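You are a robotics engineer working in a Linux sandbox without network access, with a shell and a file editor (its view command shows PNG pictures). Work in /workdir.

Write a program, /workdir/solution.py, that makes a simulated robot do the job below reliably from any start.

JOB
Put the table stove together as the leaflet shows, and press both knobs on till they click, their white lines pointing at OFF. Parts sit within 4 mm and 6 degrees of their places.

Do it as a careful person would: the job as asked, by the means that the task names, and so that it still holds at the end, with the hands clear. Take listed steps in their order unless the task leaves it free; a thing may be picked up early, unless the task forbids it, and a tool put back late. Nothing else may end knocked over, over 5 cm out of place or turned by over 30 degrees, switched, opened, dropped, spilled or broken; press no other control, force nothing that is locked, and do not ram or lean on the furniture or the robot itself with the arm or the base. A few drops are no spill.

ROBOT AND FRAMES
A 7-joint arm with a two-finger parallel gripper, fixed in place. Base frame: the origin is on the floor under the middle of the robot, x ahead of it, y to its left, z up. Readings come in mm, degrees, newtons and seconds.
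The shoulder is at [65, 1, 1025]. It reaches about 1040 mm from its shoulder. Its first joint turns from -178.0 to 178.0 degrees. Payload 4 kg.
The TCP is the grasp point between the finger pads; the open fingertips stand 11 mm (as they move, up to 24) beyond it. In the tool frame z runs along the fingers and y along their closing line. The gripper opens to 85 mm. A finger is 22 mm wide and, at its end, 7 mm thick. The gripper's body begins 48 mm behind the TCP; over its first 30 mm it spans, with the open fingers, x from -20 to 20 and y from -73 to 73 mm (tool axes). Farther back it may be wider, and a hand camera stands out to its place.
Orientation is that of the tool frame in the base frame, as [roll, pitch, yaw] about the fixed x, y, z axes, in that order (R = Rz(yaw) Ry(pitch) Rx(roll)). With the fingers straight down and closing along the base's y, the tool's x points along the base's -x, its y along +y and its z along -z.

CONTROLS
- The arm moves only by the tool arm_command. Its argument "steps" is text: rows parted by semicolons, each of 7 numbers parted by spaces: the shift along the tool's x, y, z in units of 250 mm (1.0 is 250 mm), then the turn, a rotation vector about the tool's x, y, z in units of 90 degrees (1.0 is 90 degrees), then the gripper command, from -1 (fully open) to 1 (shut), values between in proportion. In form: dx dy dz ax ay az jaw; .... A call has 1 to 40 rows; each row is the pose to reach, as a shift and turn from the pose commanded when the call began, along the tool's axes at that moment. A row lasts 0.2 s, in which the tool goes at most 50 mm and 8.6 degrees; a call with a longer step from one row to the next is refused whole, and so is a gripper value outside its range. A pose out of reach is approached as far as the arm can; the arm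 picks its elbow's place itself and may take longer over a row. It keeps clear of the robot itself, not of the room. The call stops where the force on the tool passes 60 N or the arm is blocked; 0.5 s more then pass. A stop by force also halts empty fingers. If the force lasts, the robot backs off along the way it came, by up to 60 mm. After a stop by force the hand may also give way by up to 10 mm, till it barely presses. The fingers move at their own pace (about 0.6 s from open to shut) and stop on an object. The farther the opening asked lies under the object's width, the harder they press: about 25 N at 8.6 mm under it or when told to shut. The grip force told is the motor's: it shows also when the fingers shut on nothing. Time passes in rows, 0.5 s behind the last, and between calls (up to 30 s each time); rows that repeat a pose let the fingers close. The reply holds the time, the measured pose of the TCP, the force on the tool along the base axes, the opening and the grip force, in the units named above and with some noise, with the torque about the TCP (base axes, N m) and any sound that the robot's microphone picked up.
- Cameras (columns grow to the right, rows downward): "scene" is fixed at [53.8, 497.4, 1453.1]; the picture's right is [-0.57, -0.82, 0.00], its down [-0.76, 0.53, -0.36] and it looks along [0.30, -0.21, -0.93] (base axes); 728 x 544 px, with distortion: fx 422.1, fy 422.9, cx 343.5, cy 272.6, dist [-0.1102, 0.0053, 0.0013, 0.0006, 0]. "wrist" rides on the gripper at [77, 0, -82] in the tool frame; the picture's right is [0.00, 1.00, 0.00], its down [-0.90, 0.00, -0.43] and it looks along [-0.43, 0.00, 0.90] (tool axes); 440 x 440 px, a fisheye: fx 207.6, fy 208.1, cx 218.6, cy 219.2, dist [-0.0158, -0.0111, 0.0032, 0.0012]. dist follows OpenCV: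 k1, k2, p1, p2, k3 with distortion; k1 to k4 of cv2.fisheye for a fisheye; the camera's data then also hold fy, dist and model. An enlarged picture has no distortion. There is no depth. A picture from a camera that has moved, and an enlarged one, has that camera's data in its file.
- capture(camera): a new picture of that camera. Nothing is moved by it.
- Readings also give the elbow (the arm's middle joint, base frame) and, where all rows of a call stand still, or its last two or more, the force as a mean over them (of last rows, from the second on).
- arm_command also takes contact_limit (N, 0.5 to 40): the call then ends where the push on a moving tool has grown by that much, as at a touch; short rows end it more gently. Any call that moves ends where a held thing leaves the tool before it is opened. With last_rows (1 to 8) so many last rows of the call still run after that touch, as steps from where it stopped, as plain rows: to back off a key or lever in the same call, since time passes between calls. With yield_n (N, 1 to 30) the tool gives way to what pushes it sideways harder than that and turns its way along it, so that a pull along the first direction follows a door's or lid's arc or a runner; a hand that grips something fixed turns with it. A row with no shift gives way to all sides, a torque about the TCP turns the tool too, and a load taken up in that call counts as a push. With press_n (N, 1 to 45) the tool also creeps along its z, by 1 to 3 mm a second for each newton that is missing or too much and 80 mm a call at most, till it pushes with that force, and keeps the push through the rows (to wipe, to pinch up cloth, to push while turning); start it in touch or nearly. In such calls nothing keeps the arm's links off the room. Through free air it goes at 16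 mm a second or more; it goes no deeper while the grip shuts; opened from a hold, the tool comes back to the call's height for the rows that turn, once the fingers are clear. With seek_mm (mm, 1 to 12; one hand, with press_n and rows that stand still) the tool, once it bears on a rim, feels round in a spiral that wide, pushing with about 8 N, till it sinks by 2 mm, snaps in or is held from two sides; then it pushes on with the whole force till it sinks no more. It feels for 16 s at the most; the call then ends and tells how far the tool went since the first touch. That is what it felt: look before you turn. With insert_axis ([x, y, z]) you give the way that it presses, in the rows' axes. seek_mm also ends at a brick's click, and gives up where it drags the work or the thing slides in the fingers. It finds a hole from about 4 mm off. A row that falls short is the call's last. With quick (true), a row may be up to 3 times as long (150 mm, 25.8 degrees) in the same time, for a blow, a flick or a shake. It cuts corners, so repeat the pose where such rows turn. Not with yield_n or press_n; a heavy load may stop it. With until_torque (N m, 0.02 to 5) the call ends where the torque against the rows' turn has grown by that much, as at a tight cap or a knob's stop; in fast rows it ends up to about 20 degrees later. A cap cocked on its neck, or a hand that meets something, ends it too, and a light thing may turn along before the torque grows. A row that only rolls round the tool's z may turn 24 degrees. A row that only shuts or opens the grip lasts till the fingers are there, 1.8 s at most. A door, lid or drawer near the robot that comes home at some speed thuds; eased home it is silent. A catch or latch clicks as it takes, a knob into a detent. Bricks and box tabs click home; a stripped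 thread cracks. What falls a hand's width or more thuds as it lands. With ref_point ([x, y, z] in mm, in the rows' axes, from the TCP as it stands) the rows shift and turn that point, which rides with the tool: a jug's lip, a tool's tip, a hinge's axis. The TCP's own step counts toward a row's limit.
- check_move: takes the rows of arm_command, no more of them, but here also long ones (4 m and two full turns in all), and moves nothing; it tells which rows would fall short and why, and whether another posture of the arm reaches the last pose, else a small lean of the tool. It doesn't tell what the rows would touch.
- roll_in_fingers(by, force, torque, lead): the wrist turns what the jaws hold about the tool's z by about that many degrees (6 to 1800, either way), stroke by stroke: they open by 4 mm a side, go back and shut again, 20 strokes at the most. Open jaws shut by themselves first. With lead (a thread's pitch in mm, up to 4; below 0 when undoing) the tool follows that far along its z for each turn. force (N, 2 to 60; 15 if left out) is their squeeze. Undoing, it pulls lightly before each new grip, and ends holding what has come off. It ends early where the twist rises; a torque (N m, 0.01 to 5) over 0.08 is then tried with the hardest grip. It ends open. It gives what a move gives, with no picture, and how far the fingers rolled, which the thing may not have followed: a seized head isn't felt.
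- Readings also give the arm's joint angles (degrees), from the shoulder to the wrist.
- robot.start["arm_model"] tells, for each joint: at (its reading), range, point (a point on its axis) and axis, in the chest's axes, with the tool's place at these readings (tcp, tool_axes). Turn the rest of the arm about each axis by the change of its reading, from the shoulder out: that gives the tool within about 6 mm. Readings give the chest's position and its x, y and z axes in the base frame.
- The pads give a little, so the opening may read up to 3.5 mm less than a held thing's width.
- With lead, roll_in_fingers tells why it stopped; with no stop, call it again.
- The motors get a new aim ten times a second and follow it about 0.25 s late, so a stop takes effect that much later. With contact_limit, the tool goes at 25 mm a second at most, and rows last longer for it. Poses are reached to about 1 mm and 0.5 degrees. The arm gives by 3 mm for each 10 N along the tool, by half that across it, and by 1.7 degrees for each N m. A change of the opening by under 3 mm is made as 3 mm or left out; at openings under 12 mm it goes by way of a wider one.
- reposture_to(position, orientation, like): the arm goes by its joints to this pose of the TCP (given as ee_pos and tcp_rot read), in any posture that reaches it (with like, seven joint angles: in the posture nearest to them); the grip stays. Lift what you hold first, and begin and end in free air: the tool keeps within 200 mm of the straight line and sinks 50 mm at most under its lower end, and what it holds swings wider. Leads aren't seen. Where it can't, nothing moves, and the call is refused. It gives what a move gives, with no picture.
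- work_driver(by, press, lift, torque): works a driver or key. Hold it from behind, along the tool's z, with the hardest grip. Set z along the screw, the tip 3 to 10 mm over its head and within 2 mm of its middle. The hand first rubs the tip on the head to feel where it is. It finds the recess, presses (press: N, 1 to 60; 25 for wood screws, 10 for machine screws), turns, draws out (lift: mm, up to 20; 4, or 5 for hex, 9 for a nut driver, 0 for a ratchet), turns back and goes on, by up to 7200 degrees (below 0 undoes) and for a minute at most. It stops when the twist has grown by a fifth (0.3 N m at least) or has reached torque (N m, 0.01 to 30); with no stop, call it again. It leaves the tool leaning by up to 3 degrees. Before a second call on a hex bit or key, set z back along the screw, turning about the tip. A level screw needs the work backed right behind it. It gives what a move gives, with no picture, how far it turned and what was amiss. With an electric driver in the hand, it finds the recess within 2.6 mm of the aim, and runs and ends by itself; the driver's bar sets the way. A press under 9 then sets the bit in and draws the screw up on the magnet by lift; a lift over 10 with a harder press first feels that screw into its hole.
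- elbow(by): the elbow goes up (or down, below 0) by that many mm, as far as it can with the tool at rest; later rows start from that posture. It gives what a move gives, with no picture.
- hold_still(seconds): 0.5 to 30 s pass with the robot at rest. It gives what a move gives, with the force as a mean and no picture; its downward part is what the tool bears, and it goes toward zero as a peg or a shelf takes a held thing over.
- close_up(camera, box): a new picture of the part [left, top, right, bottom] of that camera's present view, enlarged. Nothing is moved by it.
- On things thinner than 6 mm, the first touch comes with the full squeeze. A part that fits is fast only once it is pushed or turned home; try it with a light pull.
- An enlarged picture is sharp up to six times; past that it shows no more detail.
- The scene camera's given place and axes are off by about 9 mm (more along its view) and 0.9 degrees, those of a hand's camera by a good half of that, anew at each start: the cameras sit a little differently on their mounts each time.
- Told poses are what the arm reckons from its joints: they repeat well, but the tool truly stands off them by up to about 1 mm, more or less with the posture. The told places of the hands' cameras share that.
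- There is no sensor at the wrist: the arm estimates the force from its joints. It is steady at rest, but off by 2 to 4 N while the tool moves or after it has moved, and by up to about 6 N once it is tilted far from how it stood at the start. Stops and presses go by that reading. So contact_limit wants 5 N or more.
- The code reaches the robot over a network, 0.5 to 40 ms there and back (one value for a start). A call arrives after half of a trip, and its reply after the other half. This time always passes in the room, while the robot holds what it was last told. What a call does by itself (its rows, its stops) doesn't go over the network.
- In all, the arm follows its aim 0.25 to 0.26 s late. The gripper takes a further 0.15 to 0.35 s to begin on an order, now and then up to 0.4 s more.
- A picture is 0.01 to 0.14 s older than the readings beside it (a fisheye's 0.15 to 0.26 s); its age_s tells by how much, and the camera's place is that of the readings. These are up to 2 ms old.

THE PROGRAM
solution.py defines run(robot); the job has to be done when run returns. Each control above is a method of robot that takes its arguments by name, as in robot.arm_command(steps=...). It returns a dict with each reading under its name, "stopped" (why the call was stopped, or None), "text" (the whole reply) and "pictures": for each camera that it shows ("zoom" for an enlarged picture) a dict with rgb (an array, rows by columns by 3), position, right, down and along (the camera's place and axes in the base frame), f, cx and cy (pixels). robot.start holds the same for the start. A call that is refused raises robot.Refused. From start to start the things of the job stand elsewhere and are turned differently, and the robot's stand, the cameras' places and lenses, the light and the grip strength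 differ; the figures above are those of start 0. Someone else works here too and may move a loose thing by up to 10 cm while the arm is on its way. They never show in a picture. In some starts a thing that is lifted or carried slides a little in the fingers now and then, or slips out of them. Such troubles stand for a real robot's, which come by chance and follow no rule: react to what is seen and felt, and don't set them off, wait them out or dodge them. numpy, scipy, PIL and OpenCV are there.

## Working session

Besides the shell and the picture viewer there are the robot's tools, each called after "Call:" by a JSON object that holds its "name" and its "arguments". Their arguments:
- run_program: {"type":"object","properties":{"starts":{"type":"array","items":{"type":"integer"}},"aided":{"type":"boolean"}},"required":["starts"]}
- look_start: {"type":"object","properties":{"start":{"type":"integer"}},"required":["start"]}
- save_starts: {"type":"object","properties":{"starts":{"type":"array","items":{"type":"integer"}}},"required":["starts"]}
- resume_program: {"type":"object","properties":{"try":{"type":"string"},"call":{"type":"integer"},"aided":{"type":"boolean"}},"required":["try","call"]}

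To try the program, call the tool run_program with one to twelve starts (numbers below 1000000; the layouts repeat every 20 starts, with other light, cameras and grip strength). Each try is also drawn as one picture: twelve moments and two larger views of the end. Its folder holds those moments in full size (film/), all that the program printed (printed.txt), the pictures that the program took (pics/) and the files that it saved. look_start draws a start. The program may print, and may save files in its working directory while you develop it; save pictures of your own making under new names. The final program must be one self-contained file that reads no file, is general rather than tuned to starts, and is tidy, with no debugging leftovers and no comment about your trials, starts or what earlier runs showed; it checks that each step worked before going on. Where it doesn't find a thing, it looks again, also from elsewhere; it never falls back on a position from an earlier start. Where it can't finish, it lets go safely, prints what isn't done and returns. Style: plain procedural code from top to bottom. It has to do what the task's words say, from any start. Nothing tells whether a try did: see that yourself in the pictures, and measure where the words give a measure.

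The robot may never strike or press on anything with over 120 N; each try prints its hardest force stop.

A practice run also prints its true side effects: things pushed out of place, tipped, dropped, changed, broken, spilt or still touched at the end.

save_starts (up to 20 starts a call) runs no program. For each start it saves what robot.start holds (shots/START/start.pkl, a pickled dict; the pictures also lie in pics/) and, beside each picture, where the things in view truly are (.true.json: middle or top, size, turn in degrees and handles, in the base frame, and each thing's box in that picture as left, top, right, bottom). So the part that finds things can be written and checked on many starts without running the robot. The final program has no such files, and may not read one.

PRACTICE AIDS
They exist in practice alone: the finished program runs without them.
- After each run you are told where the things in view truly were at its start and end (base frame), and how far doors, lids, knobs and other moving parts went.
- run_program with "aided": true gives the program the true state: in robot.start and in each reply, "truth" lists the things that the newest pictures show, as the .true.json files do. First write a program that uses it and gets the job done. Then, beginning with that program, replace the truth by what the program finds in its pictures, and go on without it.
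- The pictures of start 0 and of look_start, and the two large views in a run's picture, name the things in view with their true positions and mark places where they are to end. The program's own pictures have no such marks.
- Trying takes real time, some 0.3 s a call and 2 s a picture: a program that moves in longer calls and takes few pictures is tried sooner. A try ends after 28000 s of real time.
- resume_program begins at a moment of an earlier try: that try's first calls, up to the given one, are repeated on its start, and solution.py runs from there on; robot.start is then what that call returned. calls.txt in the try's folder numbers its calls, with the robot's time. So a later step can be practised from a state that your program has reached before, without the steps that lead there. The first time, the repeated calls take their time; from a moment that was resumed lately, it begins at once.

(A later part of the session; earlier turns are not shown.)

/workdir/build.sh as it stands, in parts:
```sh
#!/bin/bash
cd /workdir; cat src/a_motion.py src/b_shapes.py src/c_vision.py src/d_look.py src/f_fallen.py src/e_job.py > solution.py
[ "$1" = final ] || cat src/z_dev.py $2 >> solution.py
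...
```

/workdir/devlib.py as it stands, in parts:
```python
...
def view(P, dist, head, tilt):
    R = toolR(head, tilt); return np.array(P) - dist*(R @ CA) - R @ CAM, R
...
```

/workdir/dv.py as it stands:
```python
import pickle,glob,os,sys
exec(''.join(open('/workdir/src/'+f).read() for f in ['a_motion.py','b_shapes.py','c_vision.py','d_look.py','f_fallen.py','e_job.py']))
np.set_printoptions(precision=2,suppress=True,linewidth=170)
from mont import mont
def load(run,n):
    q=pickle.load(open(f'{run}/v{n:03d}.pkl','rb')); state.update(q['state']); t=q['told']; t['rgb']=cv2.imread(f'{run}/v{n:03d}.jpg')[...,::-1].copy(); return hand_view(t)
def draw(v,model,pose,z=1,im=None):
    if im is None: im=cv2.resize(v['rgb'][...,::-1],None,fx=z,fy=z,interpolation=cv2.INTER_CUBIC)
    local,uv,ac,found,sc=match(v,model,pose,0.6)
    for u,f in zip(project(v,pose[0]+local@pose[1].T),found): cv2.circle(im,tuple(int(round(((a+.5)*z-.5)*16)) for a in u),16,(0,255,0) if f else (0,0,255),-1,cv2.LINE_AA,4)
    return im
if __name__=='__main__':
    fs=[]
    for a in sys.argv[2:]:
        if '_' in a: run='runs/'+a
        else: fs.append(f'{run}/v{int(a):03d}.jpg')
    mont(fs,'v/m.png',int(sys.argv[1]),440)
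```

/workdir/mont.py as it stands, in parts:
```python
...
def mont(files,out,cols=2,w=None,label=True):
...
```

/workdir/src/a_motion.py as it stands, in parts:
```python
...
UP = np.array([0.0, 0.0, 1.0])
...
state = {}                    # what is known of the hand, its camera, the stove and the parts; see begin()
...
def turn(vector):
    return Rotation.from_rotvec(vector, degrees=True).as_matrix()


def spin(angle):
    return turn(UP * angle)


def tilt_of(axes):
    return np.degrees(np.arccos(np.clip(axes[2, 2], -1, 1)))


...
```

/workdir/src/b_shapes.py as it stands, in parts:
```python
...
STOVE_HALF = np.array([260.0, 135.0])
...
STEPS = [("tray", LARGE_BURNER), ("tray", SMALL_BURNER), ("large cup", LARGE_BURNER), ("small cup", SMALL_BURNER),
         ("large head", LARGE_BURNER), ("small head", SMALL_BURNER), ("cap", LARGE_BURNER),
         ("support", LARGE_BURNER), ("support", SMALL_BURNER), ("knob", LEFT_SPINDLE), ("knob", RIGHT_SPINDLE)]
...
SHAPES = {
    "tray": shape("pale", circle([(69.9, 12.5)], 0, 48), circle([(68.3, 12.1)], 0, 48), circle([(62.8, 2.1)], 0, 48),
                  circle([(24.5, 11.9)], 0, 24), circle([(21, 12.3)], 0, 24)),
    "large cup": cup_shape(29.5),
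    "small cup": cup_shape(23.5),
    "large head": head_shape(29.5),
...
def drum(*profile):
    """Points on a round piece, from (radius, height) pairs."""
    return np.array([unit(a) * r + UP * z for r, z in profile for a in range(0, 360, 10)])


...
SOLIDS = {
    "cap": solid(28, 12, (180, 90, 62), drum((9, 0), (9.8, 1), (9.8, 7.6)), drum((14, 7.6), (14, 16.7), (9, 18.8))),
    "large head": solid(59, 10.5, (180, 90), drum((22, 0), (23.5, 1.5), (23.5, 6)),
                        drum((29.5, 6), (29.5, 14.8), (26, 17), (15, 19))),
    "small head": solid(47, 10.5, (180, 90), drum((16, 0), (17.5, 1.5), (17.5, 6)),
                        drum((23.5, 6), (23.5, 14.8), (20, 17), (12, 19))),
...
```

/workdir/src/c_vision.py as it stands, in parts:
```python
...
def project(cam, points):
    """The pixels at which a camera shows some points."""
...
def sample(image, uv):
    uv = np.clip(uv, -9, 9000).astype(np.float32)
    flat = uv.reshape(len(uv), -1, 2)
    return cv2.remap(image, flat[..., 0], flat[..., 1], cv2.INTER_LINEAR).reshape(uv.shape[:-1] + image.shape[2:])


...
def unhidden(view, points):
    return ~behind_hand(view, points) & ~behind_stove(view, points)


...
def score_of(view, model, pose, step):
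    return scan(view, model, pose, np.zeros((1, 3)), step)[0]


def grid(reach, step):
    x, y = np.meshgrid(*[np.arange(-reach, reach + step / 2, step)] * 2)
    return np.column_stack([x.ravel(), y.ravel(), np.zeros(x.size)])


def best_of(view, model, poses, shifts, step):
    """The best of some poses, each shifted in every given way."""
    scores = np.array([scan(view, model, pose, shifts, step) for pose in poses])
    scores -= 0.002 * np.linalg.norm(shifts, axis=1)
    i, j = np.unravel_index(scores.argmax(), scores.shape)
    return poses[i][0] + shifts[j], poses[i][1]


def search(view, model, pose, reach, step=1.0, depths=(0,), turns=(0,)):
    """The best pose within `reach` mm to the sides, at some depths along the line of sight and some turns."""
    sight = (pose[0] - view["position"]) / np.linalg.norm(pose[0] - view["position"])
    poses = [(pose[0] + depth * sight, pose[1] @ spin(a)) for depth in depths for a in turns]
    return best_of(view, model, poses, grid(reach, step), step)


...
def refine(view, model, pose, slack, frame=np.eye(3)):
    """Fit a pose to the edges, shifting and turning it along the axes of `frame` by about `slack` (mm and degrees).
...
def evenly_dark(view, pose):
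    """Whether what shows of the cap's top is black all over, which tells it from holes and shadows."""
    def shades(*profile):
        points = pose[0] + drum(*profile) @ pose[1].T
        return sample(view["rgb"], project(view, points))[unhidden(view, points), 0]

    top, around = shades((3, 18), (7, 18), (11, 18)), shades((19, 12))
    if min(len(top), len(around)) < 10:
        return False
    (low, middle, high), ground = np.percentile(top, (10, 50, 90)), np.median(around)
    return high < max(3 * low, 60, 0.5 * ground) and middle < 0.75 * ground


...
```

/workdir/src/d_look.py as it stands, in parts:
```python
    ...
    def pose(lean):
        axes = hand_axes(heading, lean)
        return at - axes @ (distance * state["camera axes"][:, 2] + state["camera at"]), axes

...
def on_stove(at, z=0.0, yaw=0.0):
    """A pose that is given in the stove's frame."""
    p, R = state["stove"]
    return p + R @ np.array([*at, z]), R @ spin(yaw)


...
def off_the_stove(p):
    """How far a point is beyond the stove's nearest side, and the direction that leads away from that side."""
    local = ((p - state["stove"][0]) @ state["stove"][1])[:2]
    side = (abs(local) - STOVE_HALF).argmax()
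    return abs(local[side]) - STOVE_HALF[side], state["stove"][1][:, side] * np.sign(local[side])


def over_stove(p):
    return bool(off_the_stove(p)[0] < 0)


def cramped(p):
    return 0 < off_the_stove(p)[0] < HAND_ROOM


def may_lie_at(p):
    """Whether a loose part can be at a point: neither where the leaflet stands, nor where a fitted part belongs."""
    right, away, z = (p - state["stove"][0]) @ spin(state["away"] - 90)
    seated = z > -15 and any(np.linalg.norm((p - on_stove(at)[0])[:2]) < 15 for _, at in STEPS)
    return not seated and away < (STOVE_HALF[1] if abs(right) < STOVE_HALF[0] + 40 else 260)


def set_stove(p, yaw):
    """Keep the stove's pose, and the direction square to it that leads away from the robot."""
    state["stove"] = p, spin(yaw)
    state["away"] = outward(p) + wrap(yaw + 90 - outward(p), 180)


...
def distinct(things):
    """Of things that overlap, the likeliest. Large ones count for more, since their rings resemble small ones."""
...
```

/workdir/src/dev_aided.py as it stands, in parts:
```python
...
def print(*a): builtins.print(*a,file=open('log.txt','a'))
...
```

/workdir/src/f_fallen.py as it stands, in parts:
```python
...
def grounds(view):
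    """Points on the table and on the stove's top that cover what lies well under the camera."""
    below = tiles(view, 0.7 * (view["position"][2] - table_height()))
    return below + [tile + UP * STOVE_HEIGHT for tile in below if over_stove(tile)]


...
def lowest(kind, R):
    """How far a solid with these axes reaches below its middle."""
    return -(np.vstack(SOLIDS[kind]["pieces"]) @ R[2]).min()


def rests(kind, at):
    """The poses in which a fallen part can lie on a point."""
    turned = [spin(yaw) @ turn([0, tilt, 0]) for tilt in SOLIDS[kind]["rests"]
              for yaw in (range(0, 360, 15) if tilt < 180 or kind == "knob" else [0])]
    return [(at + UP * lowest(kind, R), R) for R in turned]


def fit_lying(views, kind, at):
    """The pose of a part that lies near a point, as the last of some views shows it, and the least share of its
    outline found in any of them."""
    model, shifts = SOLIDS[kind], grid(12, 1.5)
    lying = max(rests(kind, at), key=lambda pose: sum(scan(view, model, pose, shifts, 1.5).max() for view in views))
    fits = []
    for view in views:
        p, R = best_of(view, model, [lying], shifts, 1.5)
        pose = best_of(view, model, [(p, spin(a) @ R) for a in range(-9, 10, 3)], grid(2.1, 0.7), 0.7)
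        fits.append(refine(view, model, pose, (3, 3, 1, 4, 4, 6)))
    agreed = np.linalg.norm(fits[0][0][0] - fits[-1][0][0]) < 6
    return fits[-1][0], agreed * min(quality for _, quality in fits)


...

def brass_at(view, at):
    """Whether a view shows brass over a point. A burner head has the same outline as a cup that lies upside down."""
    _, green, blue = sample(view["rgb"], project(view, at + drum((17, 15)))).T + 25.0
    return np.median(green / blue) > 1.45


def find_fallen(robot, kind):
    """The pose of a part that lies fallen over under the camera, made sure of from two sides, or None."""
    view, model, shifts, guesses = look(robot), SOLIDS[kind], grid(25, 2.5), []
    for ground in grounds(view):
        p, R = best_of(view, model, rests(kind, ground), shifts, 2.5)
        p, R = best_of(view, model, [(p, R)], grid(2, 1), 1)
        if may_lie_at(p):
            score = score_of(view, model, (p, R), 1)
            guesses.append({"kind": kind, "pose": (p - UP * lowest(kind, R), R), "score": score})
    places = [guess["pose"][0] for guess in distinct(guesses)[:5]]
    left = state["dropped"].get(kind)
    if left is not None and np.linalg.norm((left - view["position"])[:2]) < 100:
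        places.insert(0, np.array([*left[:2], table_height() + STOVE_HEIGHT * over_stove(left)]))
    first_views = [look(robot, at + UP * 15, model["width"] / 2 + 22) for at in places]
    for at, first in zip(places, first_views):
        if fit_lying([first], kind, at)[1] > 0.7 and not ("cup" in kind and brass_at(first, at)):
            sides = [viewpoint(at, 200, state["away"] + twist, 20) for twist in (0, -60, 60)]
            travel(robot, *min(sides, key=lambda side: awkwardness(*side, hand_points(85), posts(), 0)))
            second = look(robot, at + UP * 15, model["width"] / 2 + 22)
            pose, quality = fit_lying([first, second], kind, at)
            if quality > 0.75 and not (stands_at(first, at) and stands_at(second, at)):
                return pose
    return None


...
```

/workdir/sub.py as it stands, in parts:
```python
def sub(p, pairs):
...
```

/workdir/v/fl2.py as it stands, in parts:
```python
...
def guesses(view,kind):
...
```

View /workdir/v/m.png

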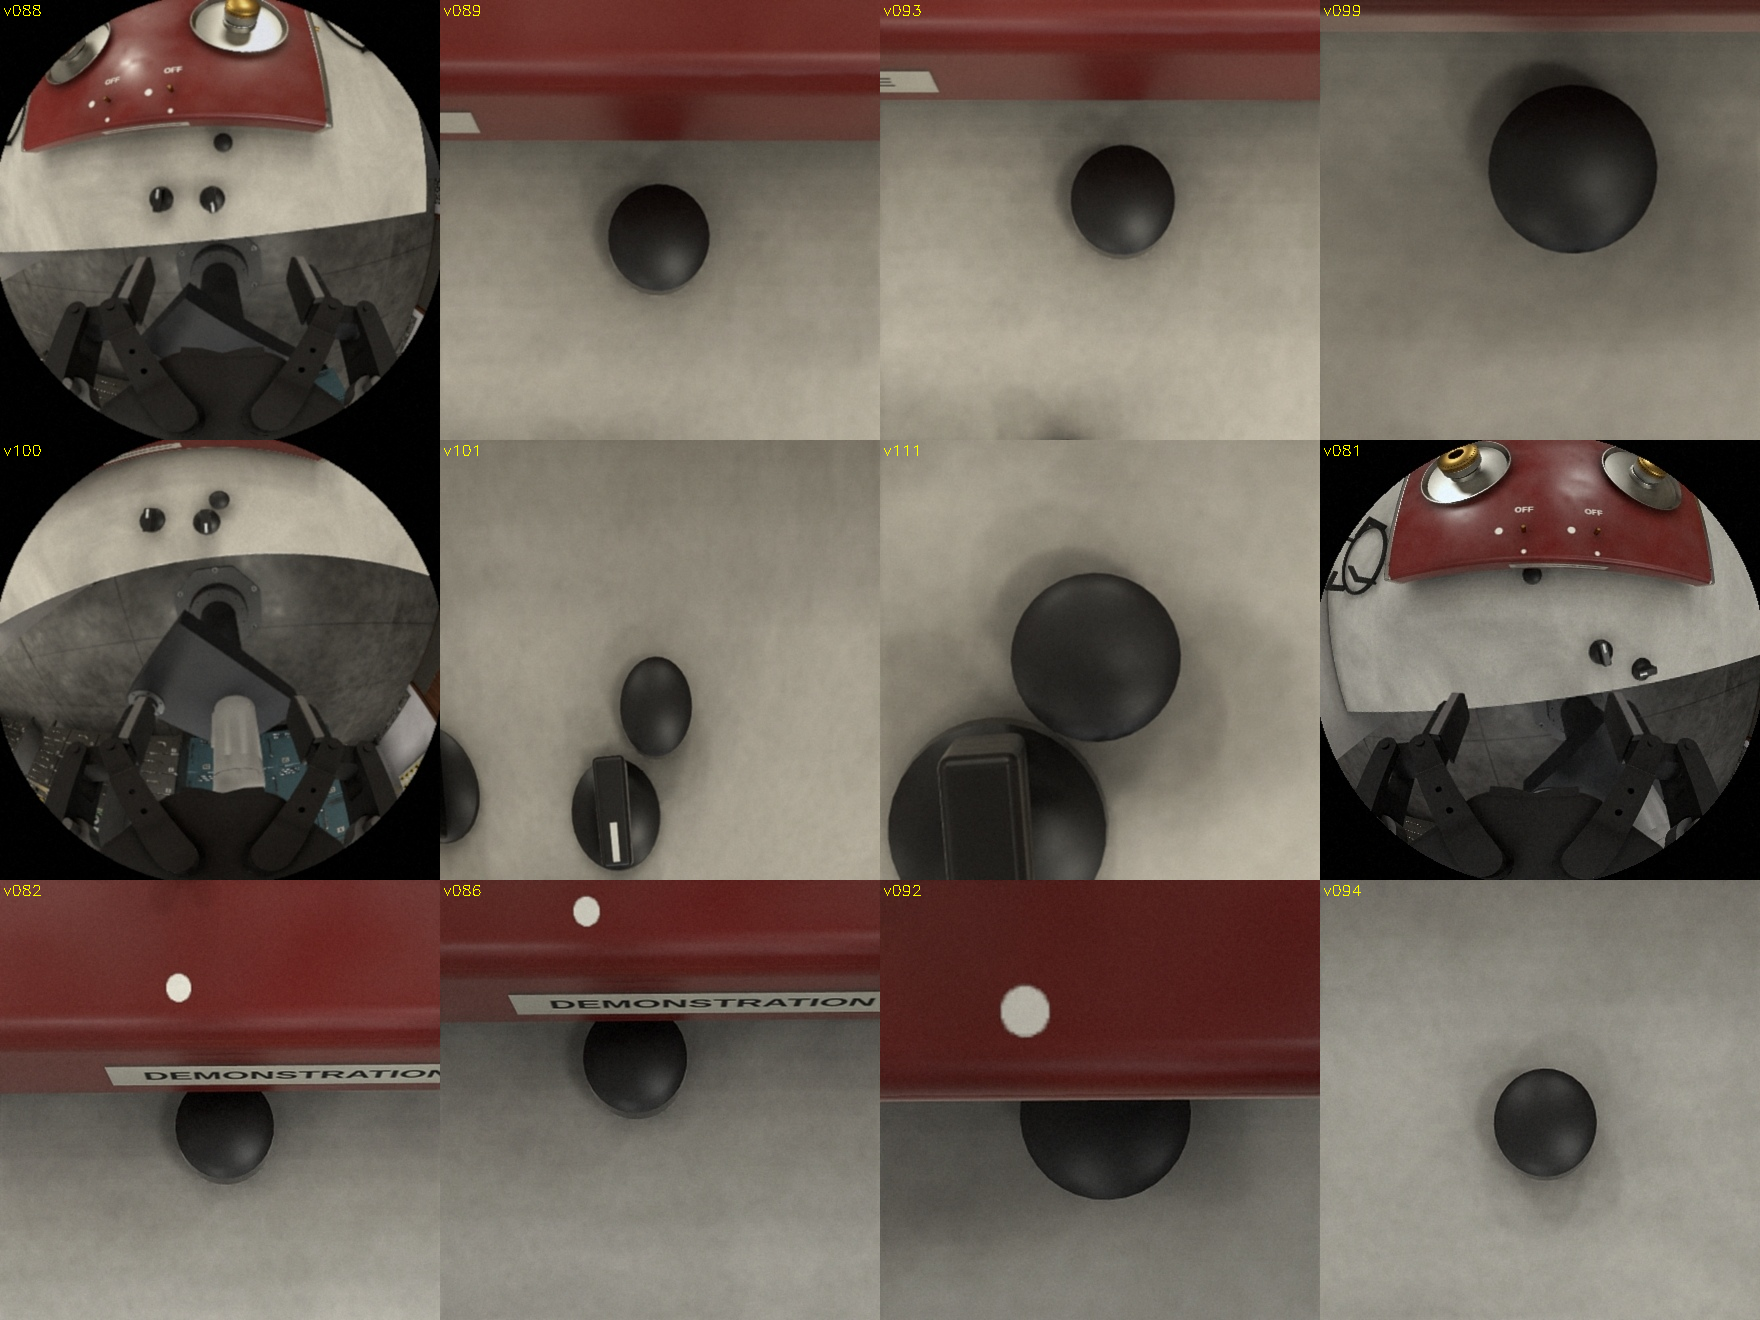

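```bash
cd /workdir && python3 - <<'E'
from sub import sub
sub('src/f_fallen.py',[
(('def brass_at(view, at):','def find_fallen('),''),
(''' > 0.7 and not ("cup" in kind and brass_at(first, at)):''',''' > 0.7:'''),
('''def fit_lying(views, kind, at):''','''def right_colour(view, kind, pose):
    """Whether a lying part shows brass if it should, and only then. The heads are of brass, and so is the cap's plug."""
    inside = pose[0] + 0.7 * np.vstack(SOLIDS[kind]["pieces"]) @ pose[1].T
    _, green, blue = sample(view["rgb"], project(view, inside)).T + 25.0
    return (np.median(green / blue) > 1.4) == ("head" in kind or (kind == "cap" and tilt_of(pose[1]) > 150))


def fit_lying(views, kind, at):'''),
('''    agreed = np.linalg.norm(fits[0][0][0] - fits[-1][0][0]) < 6
    return fits[-1][0], agreed * min(quality for _, quality in fits)
''','''    pose = fits[-1][0]
    agreed = np.linalg.norm(fits[0][0][0] - pose[0]) < 6 and right_colour(views[-1], kind, pose)
    return pose, agreed * min(quality for _, quality in fits)
''')])
E
cat > t11.py <<'E'
exec(open("dv.py").read().split("if __name__")[0])
import re,collections
def stats(run,n,p):
    v=load(run,n); pose,q=refine(v,SHAPES['cap'],(np.array(p,float),np.eye(3)),(1,1,0.1,0,0,0))
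    def shades(*profile):
        points = pose[0] + drum(*profile) @ pose[1].T
        return sample(v["rgb"], project(v, points))[unhidden(v, points), 0]
    top,around=shades((3,18),(7,18),(11,18)),shades((19,12)); print(run,n,round(q,2),np.percentile(top,(10,50,90)),np.median(around))
stats('runs/035_start19',89,[403.7,326.4,738.5]);stats('runs/035_start19',93,[403.7,326.4,738.5]);stats('runs/035_start19',99,[403.7,326.4,738.5]);stats('runs/035_start16',82,[272.7,457,739.3]);stats('runs/035_start16',86,[272.7,457,739.3])
res=collections.defaultdict(list)
for f in sorted(glob.glob('runs/02[4-9]*/log.txt')+glob.glob('runs/03*/log.txt')):
    L=open(f).read().split('\n'); cnt=0
    for i,l in enumerate(L):
        m=re.search(r'find_fallen \((.*?)\) -> \[',l)
        if m and cnt<8:
            for k in range(i-1,i-5,-1):
                mm=re.search(r'p(\d+)\] fit_lying \((.*?) \[(.*?)\].*t([\d.]+) ([\d.]+)\)',L[k])
                if mm: break
            kind=mm.group(2); n=int(mm.group(1)); at=np.array(mm.group(3).split(),float); cnt+=1
            # first view: the zoom among the preceding ones that is centred on the place
            best=None
            for j in range(n-6,n):
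                v=load(f[:-8],j)
                if v.get('model')=='fisheye': continue
                d=np.linalg.norm(project(v,(at+UP*15)[None])[0]-220)
                if best is None or d<best[0]: best=d,j
            if best is None or best[0]>60: continue
            v=load(f[:-8],best[1]); pose,q=fit_lying([v],kind,at)
            r,g,b=sample(v['rgb'],project(v,pose[0]+0.7*np.vstack(SOLIDS[kind]['pieces'])@pose[1].T)).T+25.
            res[kind,int(round(tilt_of(pose[1])/30)*30)].append(round(float(np.median(g/b)),2))
for k in sorted(res): print(k,sorted(res[k]))
E
python3 t11.py
```

```text
runs/035_start19 89 0.83 [19.  34.  61.3] 113.5
runs/035_start19 93 0.86 [21.4 37.  63.9] 122.5
runs/035_start19 99 1.0 [22.7 36.  58. ] 97.5
runs/035_start16 82 0.69 [10.  30.  62.3] 105.5
runs/035_start16 86 0.64 [ 9.  25.  52.6] 92.5
('cap', 60) [1.03, 1.03, 1.03, 1.03, 1.04, 1.04, 1.04, 1.06, 1.06, 1.09, 1.26, 1.32, 1.34, 1.38]
('cap', 90) [1.04, 1.06, 1.3, 1.44, 1.52]
('cap', 180) [1.04, 1.06, 1.06, 1.76, 1.76, 1.77, 1.77, 1.78, 1.81, 1.82, 1.83, 1.84]
('knob', 120) [1.07, 1.07, 1.07, 1.07, 1.07, 1.08, 1.08, 1.08, 1.08, 1.08, 1.08, 1.09, 1.09, 1.09, 1.09, 1.09, 1.09]
('large cup', 60) [1.09, 1.1, 1.11]
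('large cup', 180) [1.04, 1.05, 1.05, 1.06, 1.08, 1.09, 1.09, 1.09, 1.1]
('large head', 90) [1.72, 1.74, 1.76, 1.81, 1.82, 1.83, 1.83, 1.83, 1.84, 1.9]
('large head', 180) [1.86, 1.88, 1.9, 1.94, 1.95, 1.97]
('small cup', 60) [1.08, 1.09, 1.09, 1.11, 1.11]
('small cup', 180) [1.06, 1.1]
('small head', 90) [1.69, 1.73, 1.74, 1.82, 1.82, 1.84, 1.84, 1.85]
('small head', 180) [1.8, 1.81, 1.81, 1.81, 1.84, 1.86, 1.87, 1.88, 1.88, 1.89, 1.89, 1.93, 1.97, 1.97]
```

```bash
cd /workdir && python3 - <<'E'
from sub import sub
sub('src/f_fallen.py',[
(('def right_colour(view, kind, pose):','def fit_lying('),'''def right_colour(view, kind, pose):
    """Upside down, the round parts differ by colour rather than outline: the heads and the cap's plug are of brass."""
    inside = pose[0] + 0.7 * np.vstack(SOLIDS[kind]["pieces"]) @ pose[1].T
    _, green, blue = sample(view["rgb"], project(view, inside)).T + 25.0
    return tilt_of(pose[1]) < 150 or (np.median(green / blue) > 1.4) == (kind == "cap" or "head" in kind)


''')])
sub('src/c_vision.py',[('max(3 * low, 60, 0.5 * ground)','max(3 * low, 60, 0.63 * ground)')])
E
grep -A60 "WALL knob 45" runs/035_start19/log.txt | grep "fit_lying\|measure" | grep "2[0-3][0-9]\.[0-9] 5[3-6]" | cut -c1-150 | head; python3 dv.py 4 035_start19 181 182 183 184 185 186 187 188
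```

```text
  [690 p183] measure (knob [231.1 555.3 738.5]y0.0t0.0 3) -> ([232.8 554.  738.5]y-177.8t0.0 0.34) 
  [698 p191] fit_lying (knob [221.7 542.5 738.5]) -> ([222.8 553.8 749.9]y-13.9t123.3 0.54) 
  [702 p192] fit_lying (knob [229.2 557.4 738.5]) -> ([223.5 550.  750.5]y-138.0t176.8 0.50) 
  [717 p202] measure (knob [239.3 548.8 738.5]y0.0t0.0 3) -> ([242.8 548.6 738.5]y104.0t0.0 0.46) 
  [728 p210] fit_lying (knob [226.7 554.7 738.5]) -> ([234.3 556.6 750.5]y-146.4t123.3 0.58) 
  [734 p213] measure (knob [221.5 566.2 738.5]y0.0t0.0 3) -> ([219.3 567.4 738.5]y-115.2t0.0 0.35) 
  [740 p219] fit_lying (knob [221.8 557.  738.5]) -> ([221.9 555.5 750.1]y177.4t123.6 0.65) 
```

View /workdir/v/m.png

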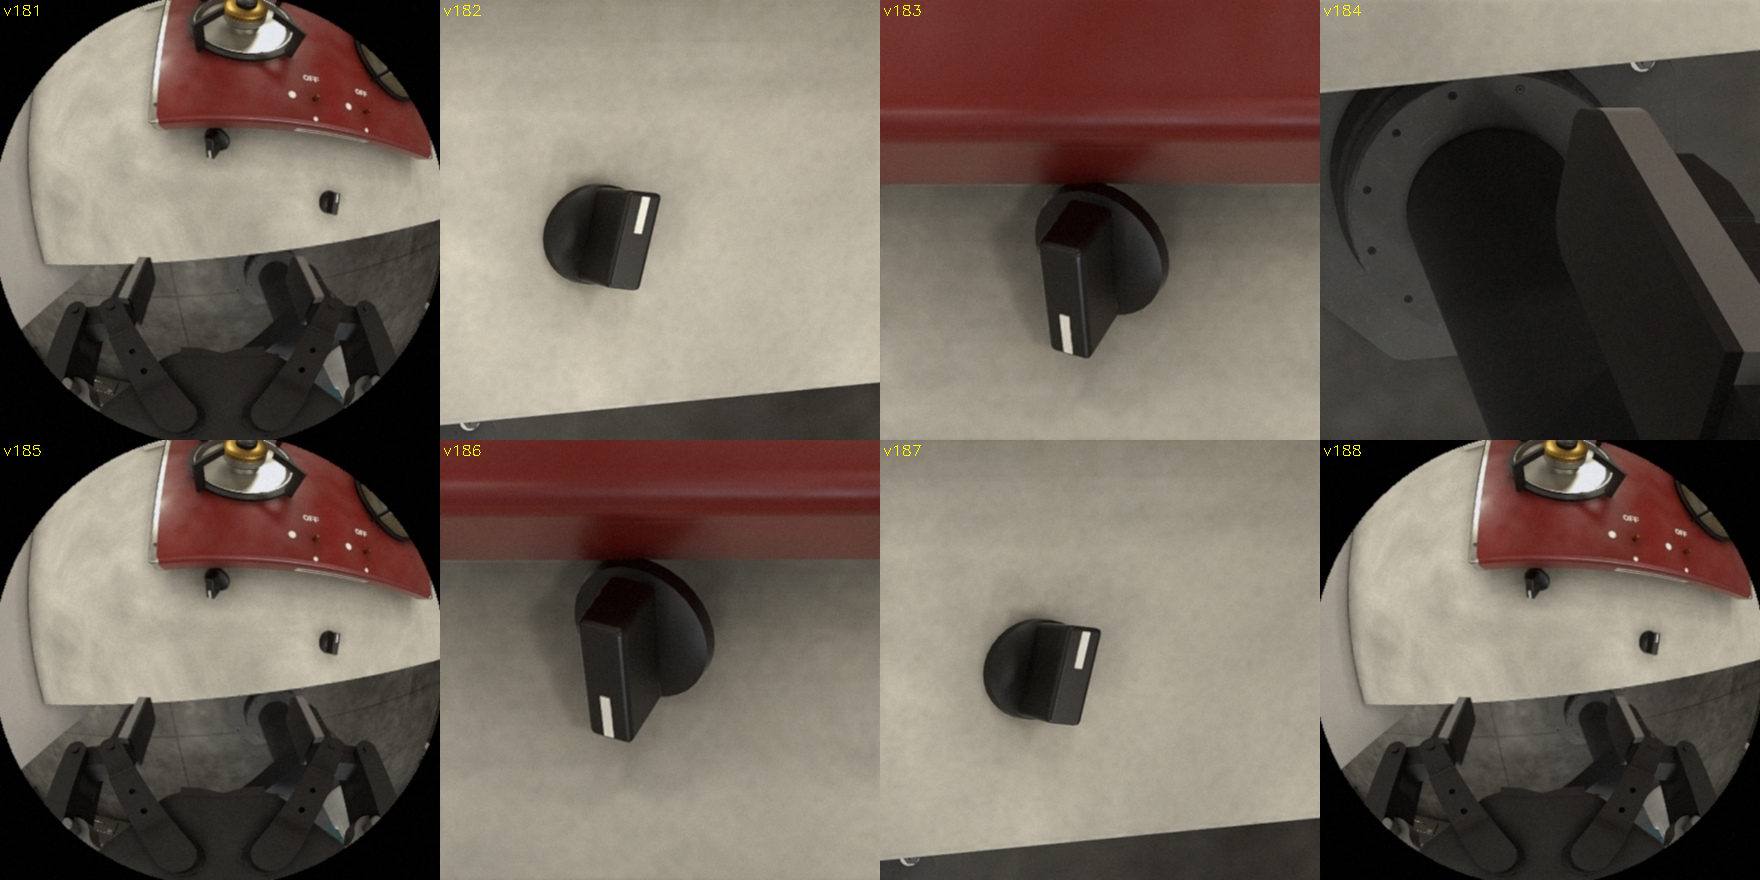

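```bash
cd /workdir && python3 - <<'E'
from sub import sub
sub('src/f_fallen.py',[
(('def rests(kind, at):','def right_colour('),'''def rests(kind, at, wedged=False):
    """The poses in which a fallen part can lie on a point. One that may be `wedged` can have any tilt."""
    tilts = range(30, 181, 15) if wedged else SOLIDS[kind]["rests"]
    rolls = range(0, 180, 30) if wedged and kind == "knob" else [0]
    turned = [spin(yaw) @ turn([0, tilt, 0]) @ spin(roll) for tilt in tilts for roll in rolls
              for yaw in (range(0, 360, 15) if tilt < 180 or kind == "knob" else [0])]
    return [(at + UP * lowest(kind, R), R) for R in turned]


'''),
('''    model, shifts = SOLIDS[kind], grid(12, 1.5)
    lying = max(rests(kind, at), key=''','''    model, shifts, poses = SOLIDS[kind], grid(12, 1.5), rests(kind, at, cramped(at))
    lying = max(poses, key='''),
])
E
cat > t12.py <<'E'
exec(open("dv.py").read().split("if __name__")[0])
import time,re
ims=[]
def t(run,n,kind,at):
    v=load('runs/'+run,n); t0=time.time(); pose,q=fit_lying([v],kind,np.array(at)); print(run,n,kind,round(q,2),pose[0],round(tilt_of(pose[1])),round(off_the_stove(np.array(at))[0]),round(time.time()-t0,1))
    ims.append(cv2.resize(draw(v,SOLIDS[kind],pose),(330,330)))
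t('035_start19',186,'knob',[221.7,542.5,738.5]); t('035_start19',183,'knob',[229.2,557.4,738.5]); t('035_start19',183,'knob',[221.7,542.5,738.5])
for n in range(62,67): 
    v=load('runs/031_start6',n)
    if v.get('model')!='fisheye' and np.linalg.norm(project(v,np.array([[336.8,534.9,755]]))[0]-220)<60: t('031_start6',n,'large cup',[336.8,534.9,740.])
for run,n,at in (('033_start16',214,[286.2,409.2,739.5]),('033_start6',195,[508.4,330.4,739.5]),('033_start19',156,[301.3,453.7,738.5])): t(run,n,'knob',at)
mont(ims,'v/m.png',4)
E
python3 t12.py
```

```text
035_start19 186 knob 0.94 [220.35 550.75 757.62] 51 26 1.9
035_start19 183 knob 0.94 [220.32 550.72 757.65] 51 11 2.0
035_start19 183 knob 0.94 [220.34 550.74 757.6 ] 51 26 2.1
031_start6 64 large cup 0.57 [336.03 536.02 769.38] 90 -13 0.2
033_start16 214 knob 0.96 [284.73 406.84 750.4 ] 118 25 2.2
033_start6 195 knob 0.98 [508.37 330.42 750.14] 119 17 1.9
033_start19 156 knob 0.96 [301.15 453.56 747.88] 119 21 2.1
```

View /workdir/v/m.png

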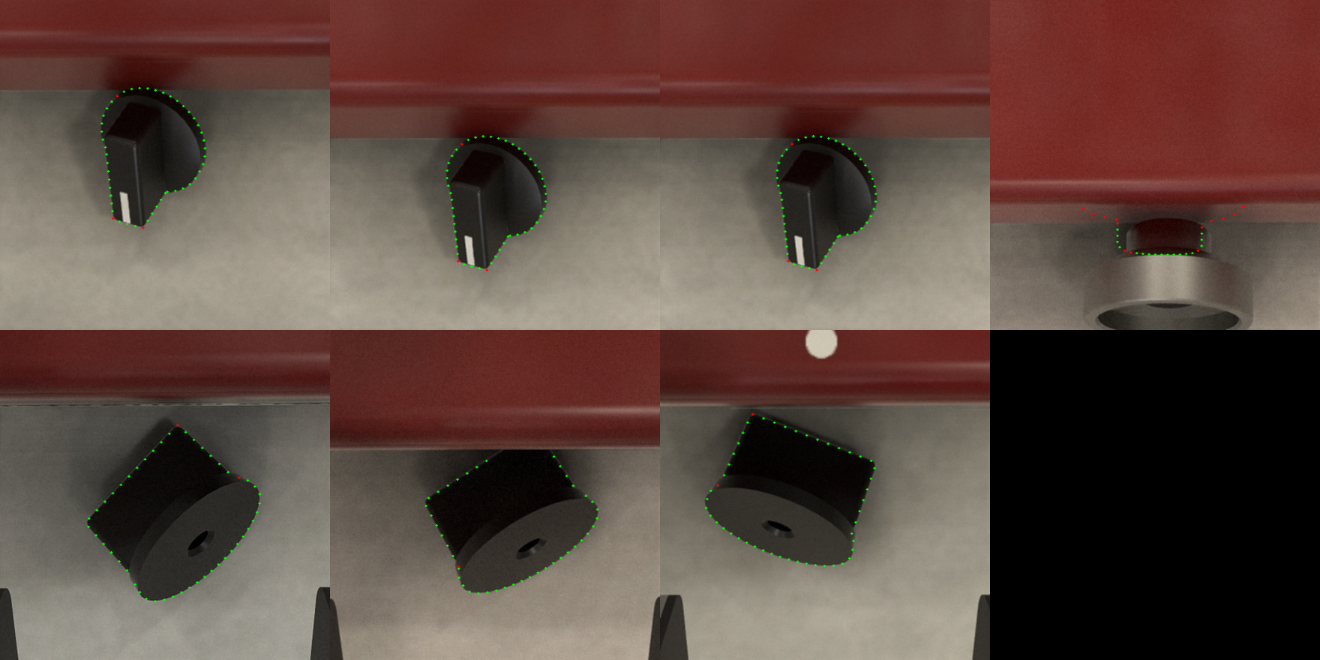

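```bash
cd /workdir && python3 - <<'E'
from sub import sub
sub('src/d_look.py',[
(('def may_lie_at(p):','def set_stove('),'''def may_lie_at(p):
    """Whether a loose part can be at a point: not in the stove, at the leaflet, or where a fitted part belongs."""
    right, away, z = (p - state["stove"][0]) @ spin(state["away"] - 90)
    taken = any(np.linalg.norm((p - on_stove(at)[0])[:2]) < 15 for _, at in STEPS) if z > -15 else over_stove(p)
    return not taken and away < (STOVE_HALF[1] if abs(right) < STOVE_HALF[0] + 40 else 260)


''')])
E
cat > t13.py <<'E'
exec(open("dv.py").read().split("if __name__")[0])
for n in range(56,80):
    view=load('runs/031_start6',n)
    if view.get('model')!='fisheye': continue
    kind='large cup'; model, shifts, guesses = SOLIDS[kind], grid(25, 2.5), []
    for ground in grounds(view):
        p, R = best_of(view, model, rests(kind, ground), shifts, 2.5)
        p, R = best_of(view, model, [(p, R)], grid(2, 1), 1)
        if may_lie_at(p):
            guesses.append({"kind": kind, "pose": (p - UP * lowest(kind, R), R), "score": score_of(view, model, (p, R), 1)})
    for g in distinct(guesses)[:5]:
        at=g['pose'][0]; pose,q=fit_lying([view],kind,at)
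        print(n,at,round(g['score'],2),round(off_the_stove(at)[0]),round(q,2),round(tilt_of(pose[1])))
E
python3 t13.py; grep DROP runs/031_start6/log.txt; ./build.sh dev v/drop2.py;  awk 'length>120' src/[a-f]*.py
```

```text
59 [351.28 389.41 739.96] 0.73 82 0.0 175
59 [207.78 328.41 739.96] 0.5 225 0.74 50
59 [445.28 613.41 809.96] 0.42 -125 0.74 92
59 [498.78 305.91 739.96] 0.41 41 0.57 49
59 [365.28 277.41 739.96] 0.41 154 0.68 53
61 [351.78 389.41 739.96] 0.72 82 0.0 175
61 [212.78 335.91 739.96] 0.52 216 0.74 50
61 [365.28 278.41 739.96] 0.43 153 0.68 52
61 [444.28 613.41 809.96] 0.42 -126 0.62 86
61 [544.28 611.91 809.96] 0.4 -58 0.65 50
69 [351.95 390.03 739.96] 0.72 81 0.0 177
69 [206.45 328.03 739.96] 0.52 226 0.78 53
69 [365.45 278.03 739.96] 0.43 153 0.74 51
69 [453.45 584.03 809.96] 0.43 -129 0.51 53
69 [323.45 525.03 739.96] 0.4 3 0.55 63
72 [351.95 390.03 739.96] 0.72 81 0.0 174
72 [207.95 329.03 739.96] 0.5 225 0.69 49
72 [453.45 584.03 809.96] 0.43 -129 0.55 57
72 [364.45 279.03 739.96] 0.42 153 0.68 51
72 [323.95 524.53 739.96] 0.4 3 0.62 119
  [84 p30] DROP tray from [-197. -104.   29.] to (array([-254., -121.,    5.]), 'tilt', 23, 'foot', -35)
  [149 p44] DROP tray from [ 168. -104.   29.] to (array([ 223., -170.,  -23.]), 'tilt', 42, 'foot', -84)
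  [209 p58] DROP large cup from [-143. -119.   30.] to (array([-153., -155.,  -42.]), 'tilt', 77, 'foot', -79)
1618 solution.py
    q=dict(p); q.pop('rgb'); q.update(tp=state['p'],tR=state['R'],gap=state['gap'],truth=r['truth'],n=N[0]); pickle.dump(q,open(name+'.pkl','wb'))
        if t['name'] in ('drip tray','pan support','stove knob') and len(same)==2 or (same and t['name'] not in ('drip tray','pan support','stove knob')):
            if k!=state.get('held') and np.linalg.norm(np.array(o['centre'])-t['centre'])>3: print('   MOVED',k,o['centre'],t['centre'],o['yaw'],t['yaw'],t['tilt'],'at',name)
    w=wcam(robot); d=P-w['position']; a=np.cross(d,w['down']); a/=np.linalg.norm(a); b=np.cross(d,a); b/=np.linalg.norm(b)
    return keep(tag,robot.close_up(camera='wrist',box=[int(max(0,c[0]-h)),int(max(0,c[1]-h)),int(min(440,c[0]+h)),int(min(440,c[1]+h))]),'zoom')
K={'drip tray':(48,3,0,12,80),'large burner cup':(59,17,2,32,42),'small burner cup':(47,17,2,32,36),'large burner head':(59,7,28,19,42),'small burner head':(47,7,28,19,36),'simmer cap':(28,9.5,39,19,28),'pan support':(5,0,0,64,105),'stove knob':(12,11,1,26,32)}
    for dh,lean,back,dist in [(0,25,60,230),(0,45,0,260),(0,-5,150,200),(90,10,110,200),(-90,10,110,200),(170,0,130,220)]:
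    for name,s in [('drip tray',L),('drip tray',Rr),('large burner cup',L),('small burner cup',Rr),('large burner head',L),('small burner head',Rr),('simmer cap',L),('pan support',L),('pan support',Rr),('stove knob',(-45,-95)),('stove knob',(45,-95))]:
                    c=lean+20*(out_of_reach(a[0]+UP*90,a[1])+out_of_reach(*a)+out_of_reach(b[0]+UP*50,b[1]))+0.3*abs(wrap(h1-outward(D)))+(0.3*abs(wrap(h0-depth-20)) if name=='pan support' else 0)
            move(robot,np.array([*state['p'][:2],max(z,state['p'][2])])); move(robot,np.array([*p[:2],z]),R); set_gap(robot,min(85,w+40),False)
            move(robot,p+UP*(75 if name!='pan support' else 60),R); note(robot.hold_still(seconds=0.5)); cap(robot,'wide_'+name); zoom(robot,'near_'+name,B+UP*height/2,rad*1.15)
        set_gap(robot,w+18,False); move(robot,p+UP*(height-tip+8 if name!='pan support' else 25),R); settle(robot,p+UP*(height-tip+8 if name!='pan support' else 25),R)
        if state['gap']<w-3.5: print('  MISSED'); state['held']=None; set_gap(robot,w+18); move(robot,state['p']+UP*90); cap(robot,'missed'); continue
            t=T[k]; print('  ',tag,np.round(state['R'].T@(np.array(t['centre'])-state['p'])-rel0,1),t['tilt'],state['gap'])
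            zc=p[2]-B[2]+810+{'drip tray':28,'pan support':75,'stove knob':30 if abs(wrap(stove()[1]+90-depth))<90 else 80}.get(name,62)
                st=move(robot,np.array([*q[:2],zc])-unit(h1)*(45 if name!='drip tray' else 0),Q); note(robot.hold_still(seconds=0.5)); zoom(robot,'aim_'+name,at(*s,seat+8),50)
            s2=move(robot,q-UP*8,Q,step=1.5,contact_limit=6); print('  down',np.round(e0,1),np.round(state['p']-q,1),(s2 or '')[-90:-70])
            set_gap(robot,w+15); move(robot,state['p']+UP*60,Q); note(robot.hold_still(seconds=0.5)); zoom(robot,'done_'+name,at(*s,seat+height/2),rad*1.15)
        note(robot.hold_still(seconds=2)); set_gap(robot,85); move(robot,state['p']+UP*60); robot.hold_still(seconds=0.5)
        state['held']=None; cap(robot,'lost_'+name); keep('lostscene',robot.capture(camera='scene'),'scene'); print('  now',T[k])
```

```bash
cd /workdir; cp -r src src_v6
```

```text
(no output)
```

Call:
{"name": "run_program", "arguments": {"starts": [3,6,10,16,19], "aided": true}}

```text
start 3: the program ran to its end; ended at 1308 s after 988 calls; force stops 0; side effects: none; picture: runs/036_start3/film.png
truly, at the start (base frame, mm): table stove middle [452.0, 430.0, 782.0], turned -45.0 degrees; drip tray middle [74.0, 676.0, 746.0], turned -147.0 degrees; large burner cup middle [123.0, 487.0, 756.0], turned -61.0 degrees; large burner head middle [190.0, 425.0, 749.0], turned -56.0 degrees; pan support middle [243.0, 811.0, 772.0], turned 88.0 degrees; drip tray middle [674.0, 0.0, 746.0], turned -93.0 degrees; small burner cup middle [493.0, 81.0, 756.0], turned -113.0 degrees; small burner head middle [429.0, 171.0, 749.0], turned -118.0 degrees; pan support middle [895.0, 233.0, 772.0], turned -17.0 degrees; simmer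 cap middle [329.0, 312.0, 749.0], turned -148.0 degrees; stove knob middle [241.0, 362.0, 753.0], turned -127.0 degrees; stove knob middle [335.0, 228.0, 753.0], turned -20.0 degrees
truly, at the end (base frame, mm): table stove middle [452.0, 430.0, 782.0], turned -45.0 degrees; drip tray middle [372.0, 556.0, 816.0], turned -145.0 degrees; large burner cup middle [372.0, 556.0, 828.0], turned -71.0 degrees; large burner head middle [372.0, 556.0, 847.0], turned -54.0 degrees; pan support middle [372.0, 557.0, 842.0], turned 135.0 degrees; drip tray middle [560.0, 362.0, 816.0], turned -85.0 degrees; small burner cup middle [560.0, 363.0, 828.0], turned -97.0 degrees; small burner head middle [561.0, 364.0, 847.0], turned -118.0 degrees; pan support middle [561.0, 362.0, 842.0], turned -46.0 degrees; simmer cap middle [372.0, 557.0, 858.0], turned -127.0 degrees; stove knob middle [345.0, 404.0, 824.0], turned -45.0 degrees; stove knob middle [408.0, 339.0, 824.0], turned -45.0 degrees
The stove is put together, with both knobs at OFF.

start 6: the program ran to its end; ended at 609 s after 471 calls; force stops 0; side effects: none; picture: runs/036_start6/film.png
truly, at the start (base frame, mm): table stove middle [540.0, 508.0, 782.0], turned -43.0 degrees; drip tray middle [108.0, 678.0, 746.0], turned 22.0 degrees; large burner cup middle [227.0, 452.0, 756.0], turned 43.0 degrees; large burner head middle [351.0, 387.0, 749.0], turned 47.0 degrees; pan support middle [292.0, 836.0, 772.0], turned 164.0 degrees; drip tray middle [691.0, 21.0, 746.0], turned 91.0 degrees; small burner cup middle [564.0, 160.0, 756.0], turned -59.0 degrees; small burner head middle [505.0, 206.0, 749.0], turned 144.0 degrees; pan support middle [911.0, 257.0, 772.0], turned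 -167.0 degrees; simmer cap middle [424.0, 333.0, 749.0], turned 123.0 degrees; stove knob middle [373.0, 274.0, 753.0], turned 179.0 degrees; stove knob middle [497.0, 288.0, 753.0], turned -48.0 degrees
truly, at the end (base frame, mm): table stove middle [540.0, 508.0, 782.0], turned -43.0 degrees; drip tray middle [455.0, 629.0, 816.0], turned 3.0 degrees; large burner cup middle [455.0, 629.0, 828.0], turned -69.0 degrees; large burner head middle [351.0, 387.0, 749.0], turned 47.0 degrees; pan support middle [292.0, 836.0, 772.0], turned 164.0 degrees; drip tray middle [651.0, 445.0, 816.0], turned 127.0 degrees; small burner cup middle [538.0, 238.0, 756.0], turned -39.0 degrees; pan support middle [911.0, 257.0, 772.0], turned -167.0 degrees; simmer cap middle [424.0, 333.0, 749.0], turned 123.0 degrees; stove knob middle [373.0, 274.0, 753.0], turned 179.0 degrees; stove knob middle [497.0, 288.0, 753.0], turned -48.0 degrees; stove leaflet middle [747.0, 713.0, 873.0], turned -52.0 degrees
Not done: small cup, large head, small head, cap, support, support, knob, knob

start 10: the program ran to its end; ended at 466 s after 349 calls; force stops 0; side effects: ts cup large on the floor; picture: runs/036_start10/film.png
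truly, at the start (base frame, mm): table stove middle [378.0, 494.0, 782.0], turned -41.0 degrees; drip tray middle [-85.0, 709.0, 746.0], turned 116.0 degrees; large burner cup middle [17.0, 522.0, 756.0], turned 154.0 degrees; large burner head middle [93.0, 448.0, 749.0], turned -55.0 degrees; pan support middle [147.0, 836.0, 772.0], turned -51.0 degrees; drip tray middle [535.0, 114.0, 746.0], turned -52.0 degrees; small burner cup middle [379.0, 139.0, 756.0], turned -95.0 degrees; small burner head middle [344.0, 235.0, 749.0], turned 13.0 degrees; pan support middle [682.0, 218.0, 772.0], turned -47.0 degrees; simmer cap middle [169.0, 408.0, 749.0], turned -150.0 degrees; stove knob middle [189.0, 339.0, 753.0], turned -35.0 degrees; stove knob middle [249.0, 291.0, 753.0], turned 148.0 degrees
truly, at the end (base frame, mm): table stove middle [378.0, 494.0, 782.0], turned -41.0 degrees; drip tray middle [287.0, 612.0, 816.0], turned 107.0 degrees; large burner head middle [93.0, 448.0, 749.0], turned -55.0 degrees; pan support middle [147.0, 836.0, 772.0], turned -51.0 degrees; drip tray middle [492.0, 436.0, 816.0], turned -27.0 degrees; small burner cup middle [379.0, 139.0, 756.0], turned -95.0 degrees; small burner head middle [344.0, 235.0, 749.0], turned 13.0 degrees; pan support middle [682.0, 218.0, 772.0], turned -47.0 degrees; simmer cap middle [169.0, 408.0, 749.0], turned -150.0 degrees; stove knob middle [189.0, 339.0, 753.0], turned -35.0 degrees; stove knob middle [249.0, 291.0, 753.0], turned 148.0 degrees
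Not done: large cup, small cup, large head, small head, cap, support, support, knob, knob

start 16: the program ran to its end; ended at 673 s after 503 calls; force stops 0; side effects: none; picture: runs/036_start16/film.png
truly, at the start (base frame, mm): table stove middle [413.0, 507.0, 782.0], turned -52.0 degrees; drip tray middle [-58.0, 679.0, 746.0], turned -157.0 degrees; large burner cup middle [109.0, 475.0, 756.0], turned -178.0 degrees; large burner head middle [175.0, 381.0, 749.0], turned -161.0 degrees; pan support middle [123.0, 804.0, 772.0], turned 33.0 degrees; drip tray middle [691.0, 82.0, 746.0], turned 39.0 degrees; small burner cup middle [383.0, 134.0, 756.0], turned 141.0 degrees; small burner head middle [459.0, 154.0, 749.0], turned 51.0 degrees; pan support middle [800.0, 238.0, 772.0], turned 131.0 degrees; simmer cap middle [400.0, 221.0, 749.0], turned -104.0 degrees; stove knob middle [246.0, 303.0, 753.0], turned -35.0 degrees; stove knob middle [270.0, 224.0, 753.0], turned 49.0 degrees
truly, at the end (base frame, mm): table stove middle [413.0, 507.0, 782.0], turned -52.0 degrees; drip tray middle [348.0, 640.0, 816.0], turned -158.0 degrees; large burner cup middle [347.0, 641.0, 828.0], turned -166.0 degrees; large burner head middle [175.0, 381.0, 749.0], turned -161.0 degrees; pan support middle [123.0, 804.0, 772.0], turned 33.0 degrees; drip tray middle [513.0, 426.0, 816.0], turned 59.0 degrees; small burner cup middle [377.0, 222.0, 758.0], turned 72.0 degrees; small burner head middle [459.0, 154.0, 749.0], turned 51.0 degrees; pan support middle [800.0, 238.0, 772.0], turned 131.0 degrees; simmer cap middle [406.0, 208.0, 749.0], turned -90.0 degrees; stove knob middle [246.0, 303.0, 753.0], turned -35.0 degrees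; stove knob middle [270.0, 224.0, 753.0], turned 49.0 degrees; stove leaflet middle [617.0, 731.0, 873.0], turned -44.0 degrees
Not done: small cup, large head, small head, cap, support, support, knob, knob

start 19: the program ran to its end; ended at 816 s after 715 calls; force stops 0; side effects: none; picture: runs/036_start19/film.png
truly, at the start (base frame, mm): table stove middle [462.0, 504.0, 782.0], turned -51.0 degrees; drip tray middle [-35.0, 706.0, 746.0], turned 99.0 degrees; large burner cup middle [96.0, 626.0, 756.0], turned -151.0 degrees; large burner head middle [160.0, 461.0, 749.0], turned -5.0 degrees; pan support middle [179.0, 850.0, 772.0], turned -80.0 degrees; drip tray middle [672.0, 89.0, 746.0], turned 98.0 degrees; small burner cup middle [483.0, 139.0, 756.0], turned -24.0 degrees; small burner head middle [371.0, 207.0, 749.0], turned -174.0 degrees; pan support middle [853.0, 313.0, 772.0], turned 1.0 degrees; simmer cap middle [204.0, 391.0, 749.0], turned -48.0 degrees; stove knob middle [279.0, 349.0, 753.0], turned -57.0 degrees; stove knob middle [329.0, 287.0, 753.0], turned 138.0 degrees
truly, at the end (base frame, mm): table stove middle [462.0, 504.0, 782.0], turned -51.0 degrees; drip tray middle [393.0, 635.0, 816.0], turned 92.0 degrees; large burner cup middle [394.0, 636.0, 828.0], turned -168.0 degrees; large burner head middle [393.0, 636.0, 847.0], turned -27.0 degrees; pan support middle [393.0, 634.0, 842.0], turned -50.0 degrees; drip tray middle [564.0, 426.0, 816.0], turned 114.0 degrees; small burner cup middle [564.0, 427.0, 828.0], turned 0.0 degrees; small burner head middle [564.0, 427.0, 847.0], turned -174.0 degrees; pan support middle [565.0, 427.0, 842.0], turned 39.0 degrees; simmer cap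 middle [393.0, 636.0, 858.0], turned -31.0 degrees; stove knob middle [353.0, 487.0, 824.0], turned -51.0 degrees; stove knob middle [410.0, 417.0, 824.0], turned -51.0 degrees; stove leaflet middle [604.0, 808.0, 873.0], turned -40.0 degrees
The stove is put together, with both knobs at OFF.
```

```bash
cd /workdir && for d in runs/036_*; do echo "== $d $(tail -1 $d/log.txt)"; grep "DROP\|pull_clear\|pinch  -> F\|turn_up\|Error" $d/log.txt | sed 's/from .* to (array//; s/-> None.*//' | cut -c1-90 | head -22; done
```

```text
== runs/036_start10 [349 p181] END 465.5 cpu 185
  [153 p44] DROP large cup ([1345., 1059., -788.]), 'tilt', 50, 'foot', -830)
== runs/036_start16 [503 p222] END 673.3 cpu 211
  [176 p50] DROP large cup ([-130., -275.,  -53.]), 'tilt', 180, 'foot', -69)
 [209 p61] turn_up  
  [298 p82] DROP small cup ([ 213., -202.,  -51.]), 'tilt', 52, 'foot', -86)
== runs/036_start19 [715 p166] END 816.0 cpu 57
  [153 p44] DROP large cup ([-220., -126.,   17.]), 'tilt', 0, 'foot', 1)
  [218 p59] DROP small cup ([ 214., -118.,   17.]), 'tilt', 0, 'foot', 1)
  [312 p81] DROP small head ([ 182., -258.,  -60.]), 'tilt', 0, 'foot', -69)
  [375 p94] DROP cap ([-104., -155.,  -60.]), 'tilt', 0, 'foot', -69)
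  [538 p129] DROP knob ([ -28., -188.,  -56.]), 'tilt', 0, 'foot', -69)
  [636 p149] DROP knob ([  93., -241.,  -56.]), 'tilt', 0, 'foot', -69)
== runs/036_start3 [988 p296] END 1308.2 cpu 276
  [172 p49] DROP large cup ([-196., -126.,   16.]), 'tilt', 0, 'foot', 0)
  [239 p64] DROP small cup ([ 207., -116.,   16.]), 'tilt', 0, 'foot', 0)
  [344 p89] DROP small head ([ 162., -185.,  -61.]), 'tilt', 0, 'foot', -70)
  [410 p102] DROP cap ([ -34., -160.,  -60.]), 'tilt', 0, 'foot', -70)
  [541 p129] DROP knob ([ -61., -197.,  -58.]), 'tilt', 121, 'foot', -82)
 [575 p141] turn_up  
  [651 p156] DROP knob ([  94., -160.,  -58.]), 'tilt', 121, 'foot', -82)
 [682 p167] pull_clear (knob [392.9 260.7 749.7]y-43.6t119.0)25.89 
 [783 p224] pull_clear (knob [381.4 266.  749.9]y-39.5t118.0)30.39 
 [810 p235] pull_clear (knob [369.8 272.1 749.5]y-40.5t118.1)34.35 
 [840 p246] pull_clear (knob [357.6 271.9 749.6]y-39.5t118.4)43.28 
 [899 p274] pull_clear (knob [348.1 277.8 749.9]y-38.9t118.7)45.87 
 [934 p286] turn_up  
== runs/036_start6 [471 p216] END 609.2 cpu 197
  [149 p44] DROP large cup ([-198., -272.,  -49.]), 'tilt', 49, 'foot', -91)
 [185 p56] turn_up  
  [251 p70] DROP small cup ([ 195., -199.,  -54.]), 'tilt', 180, 'foot', -70)
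```

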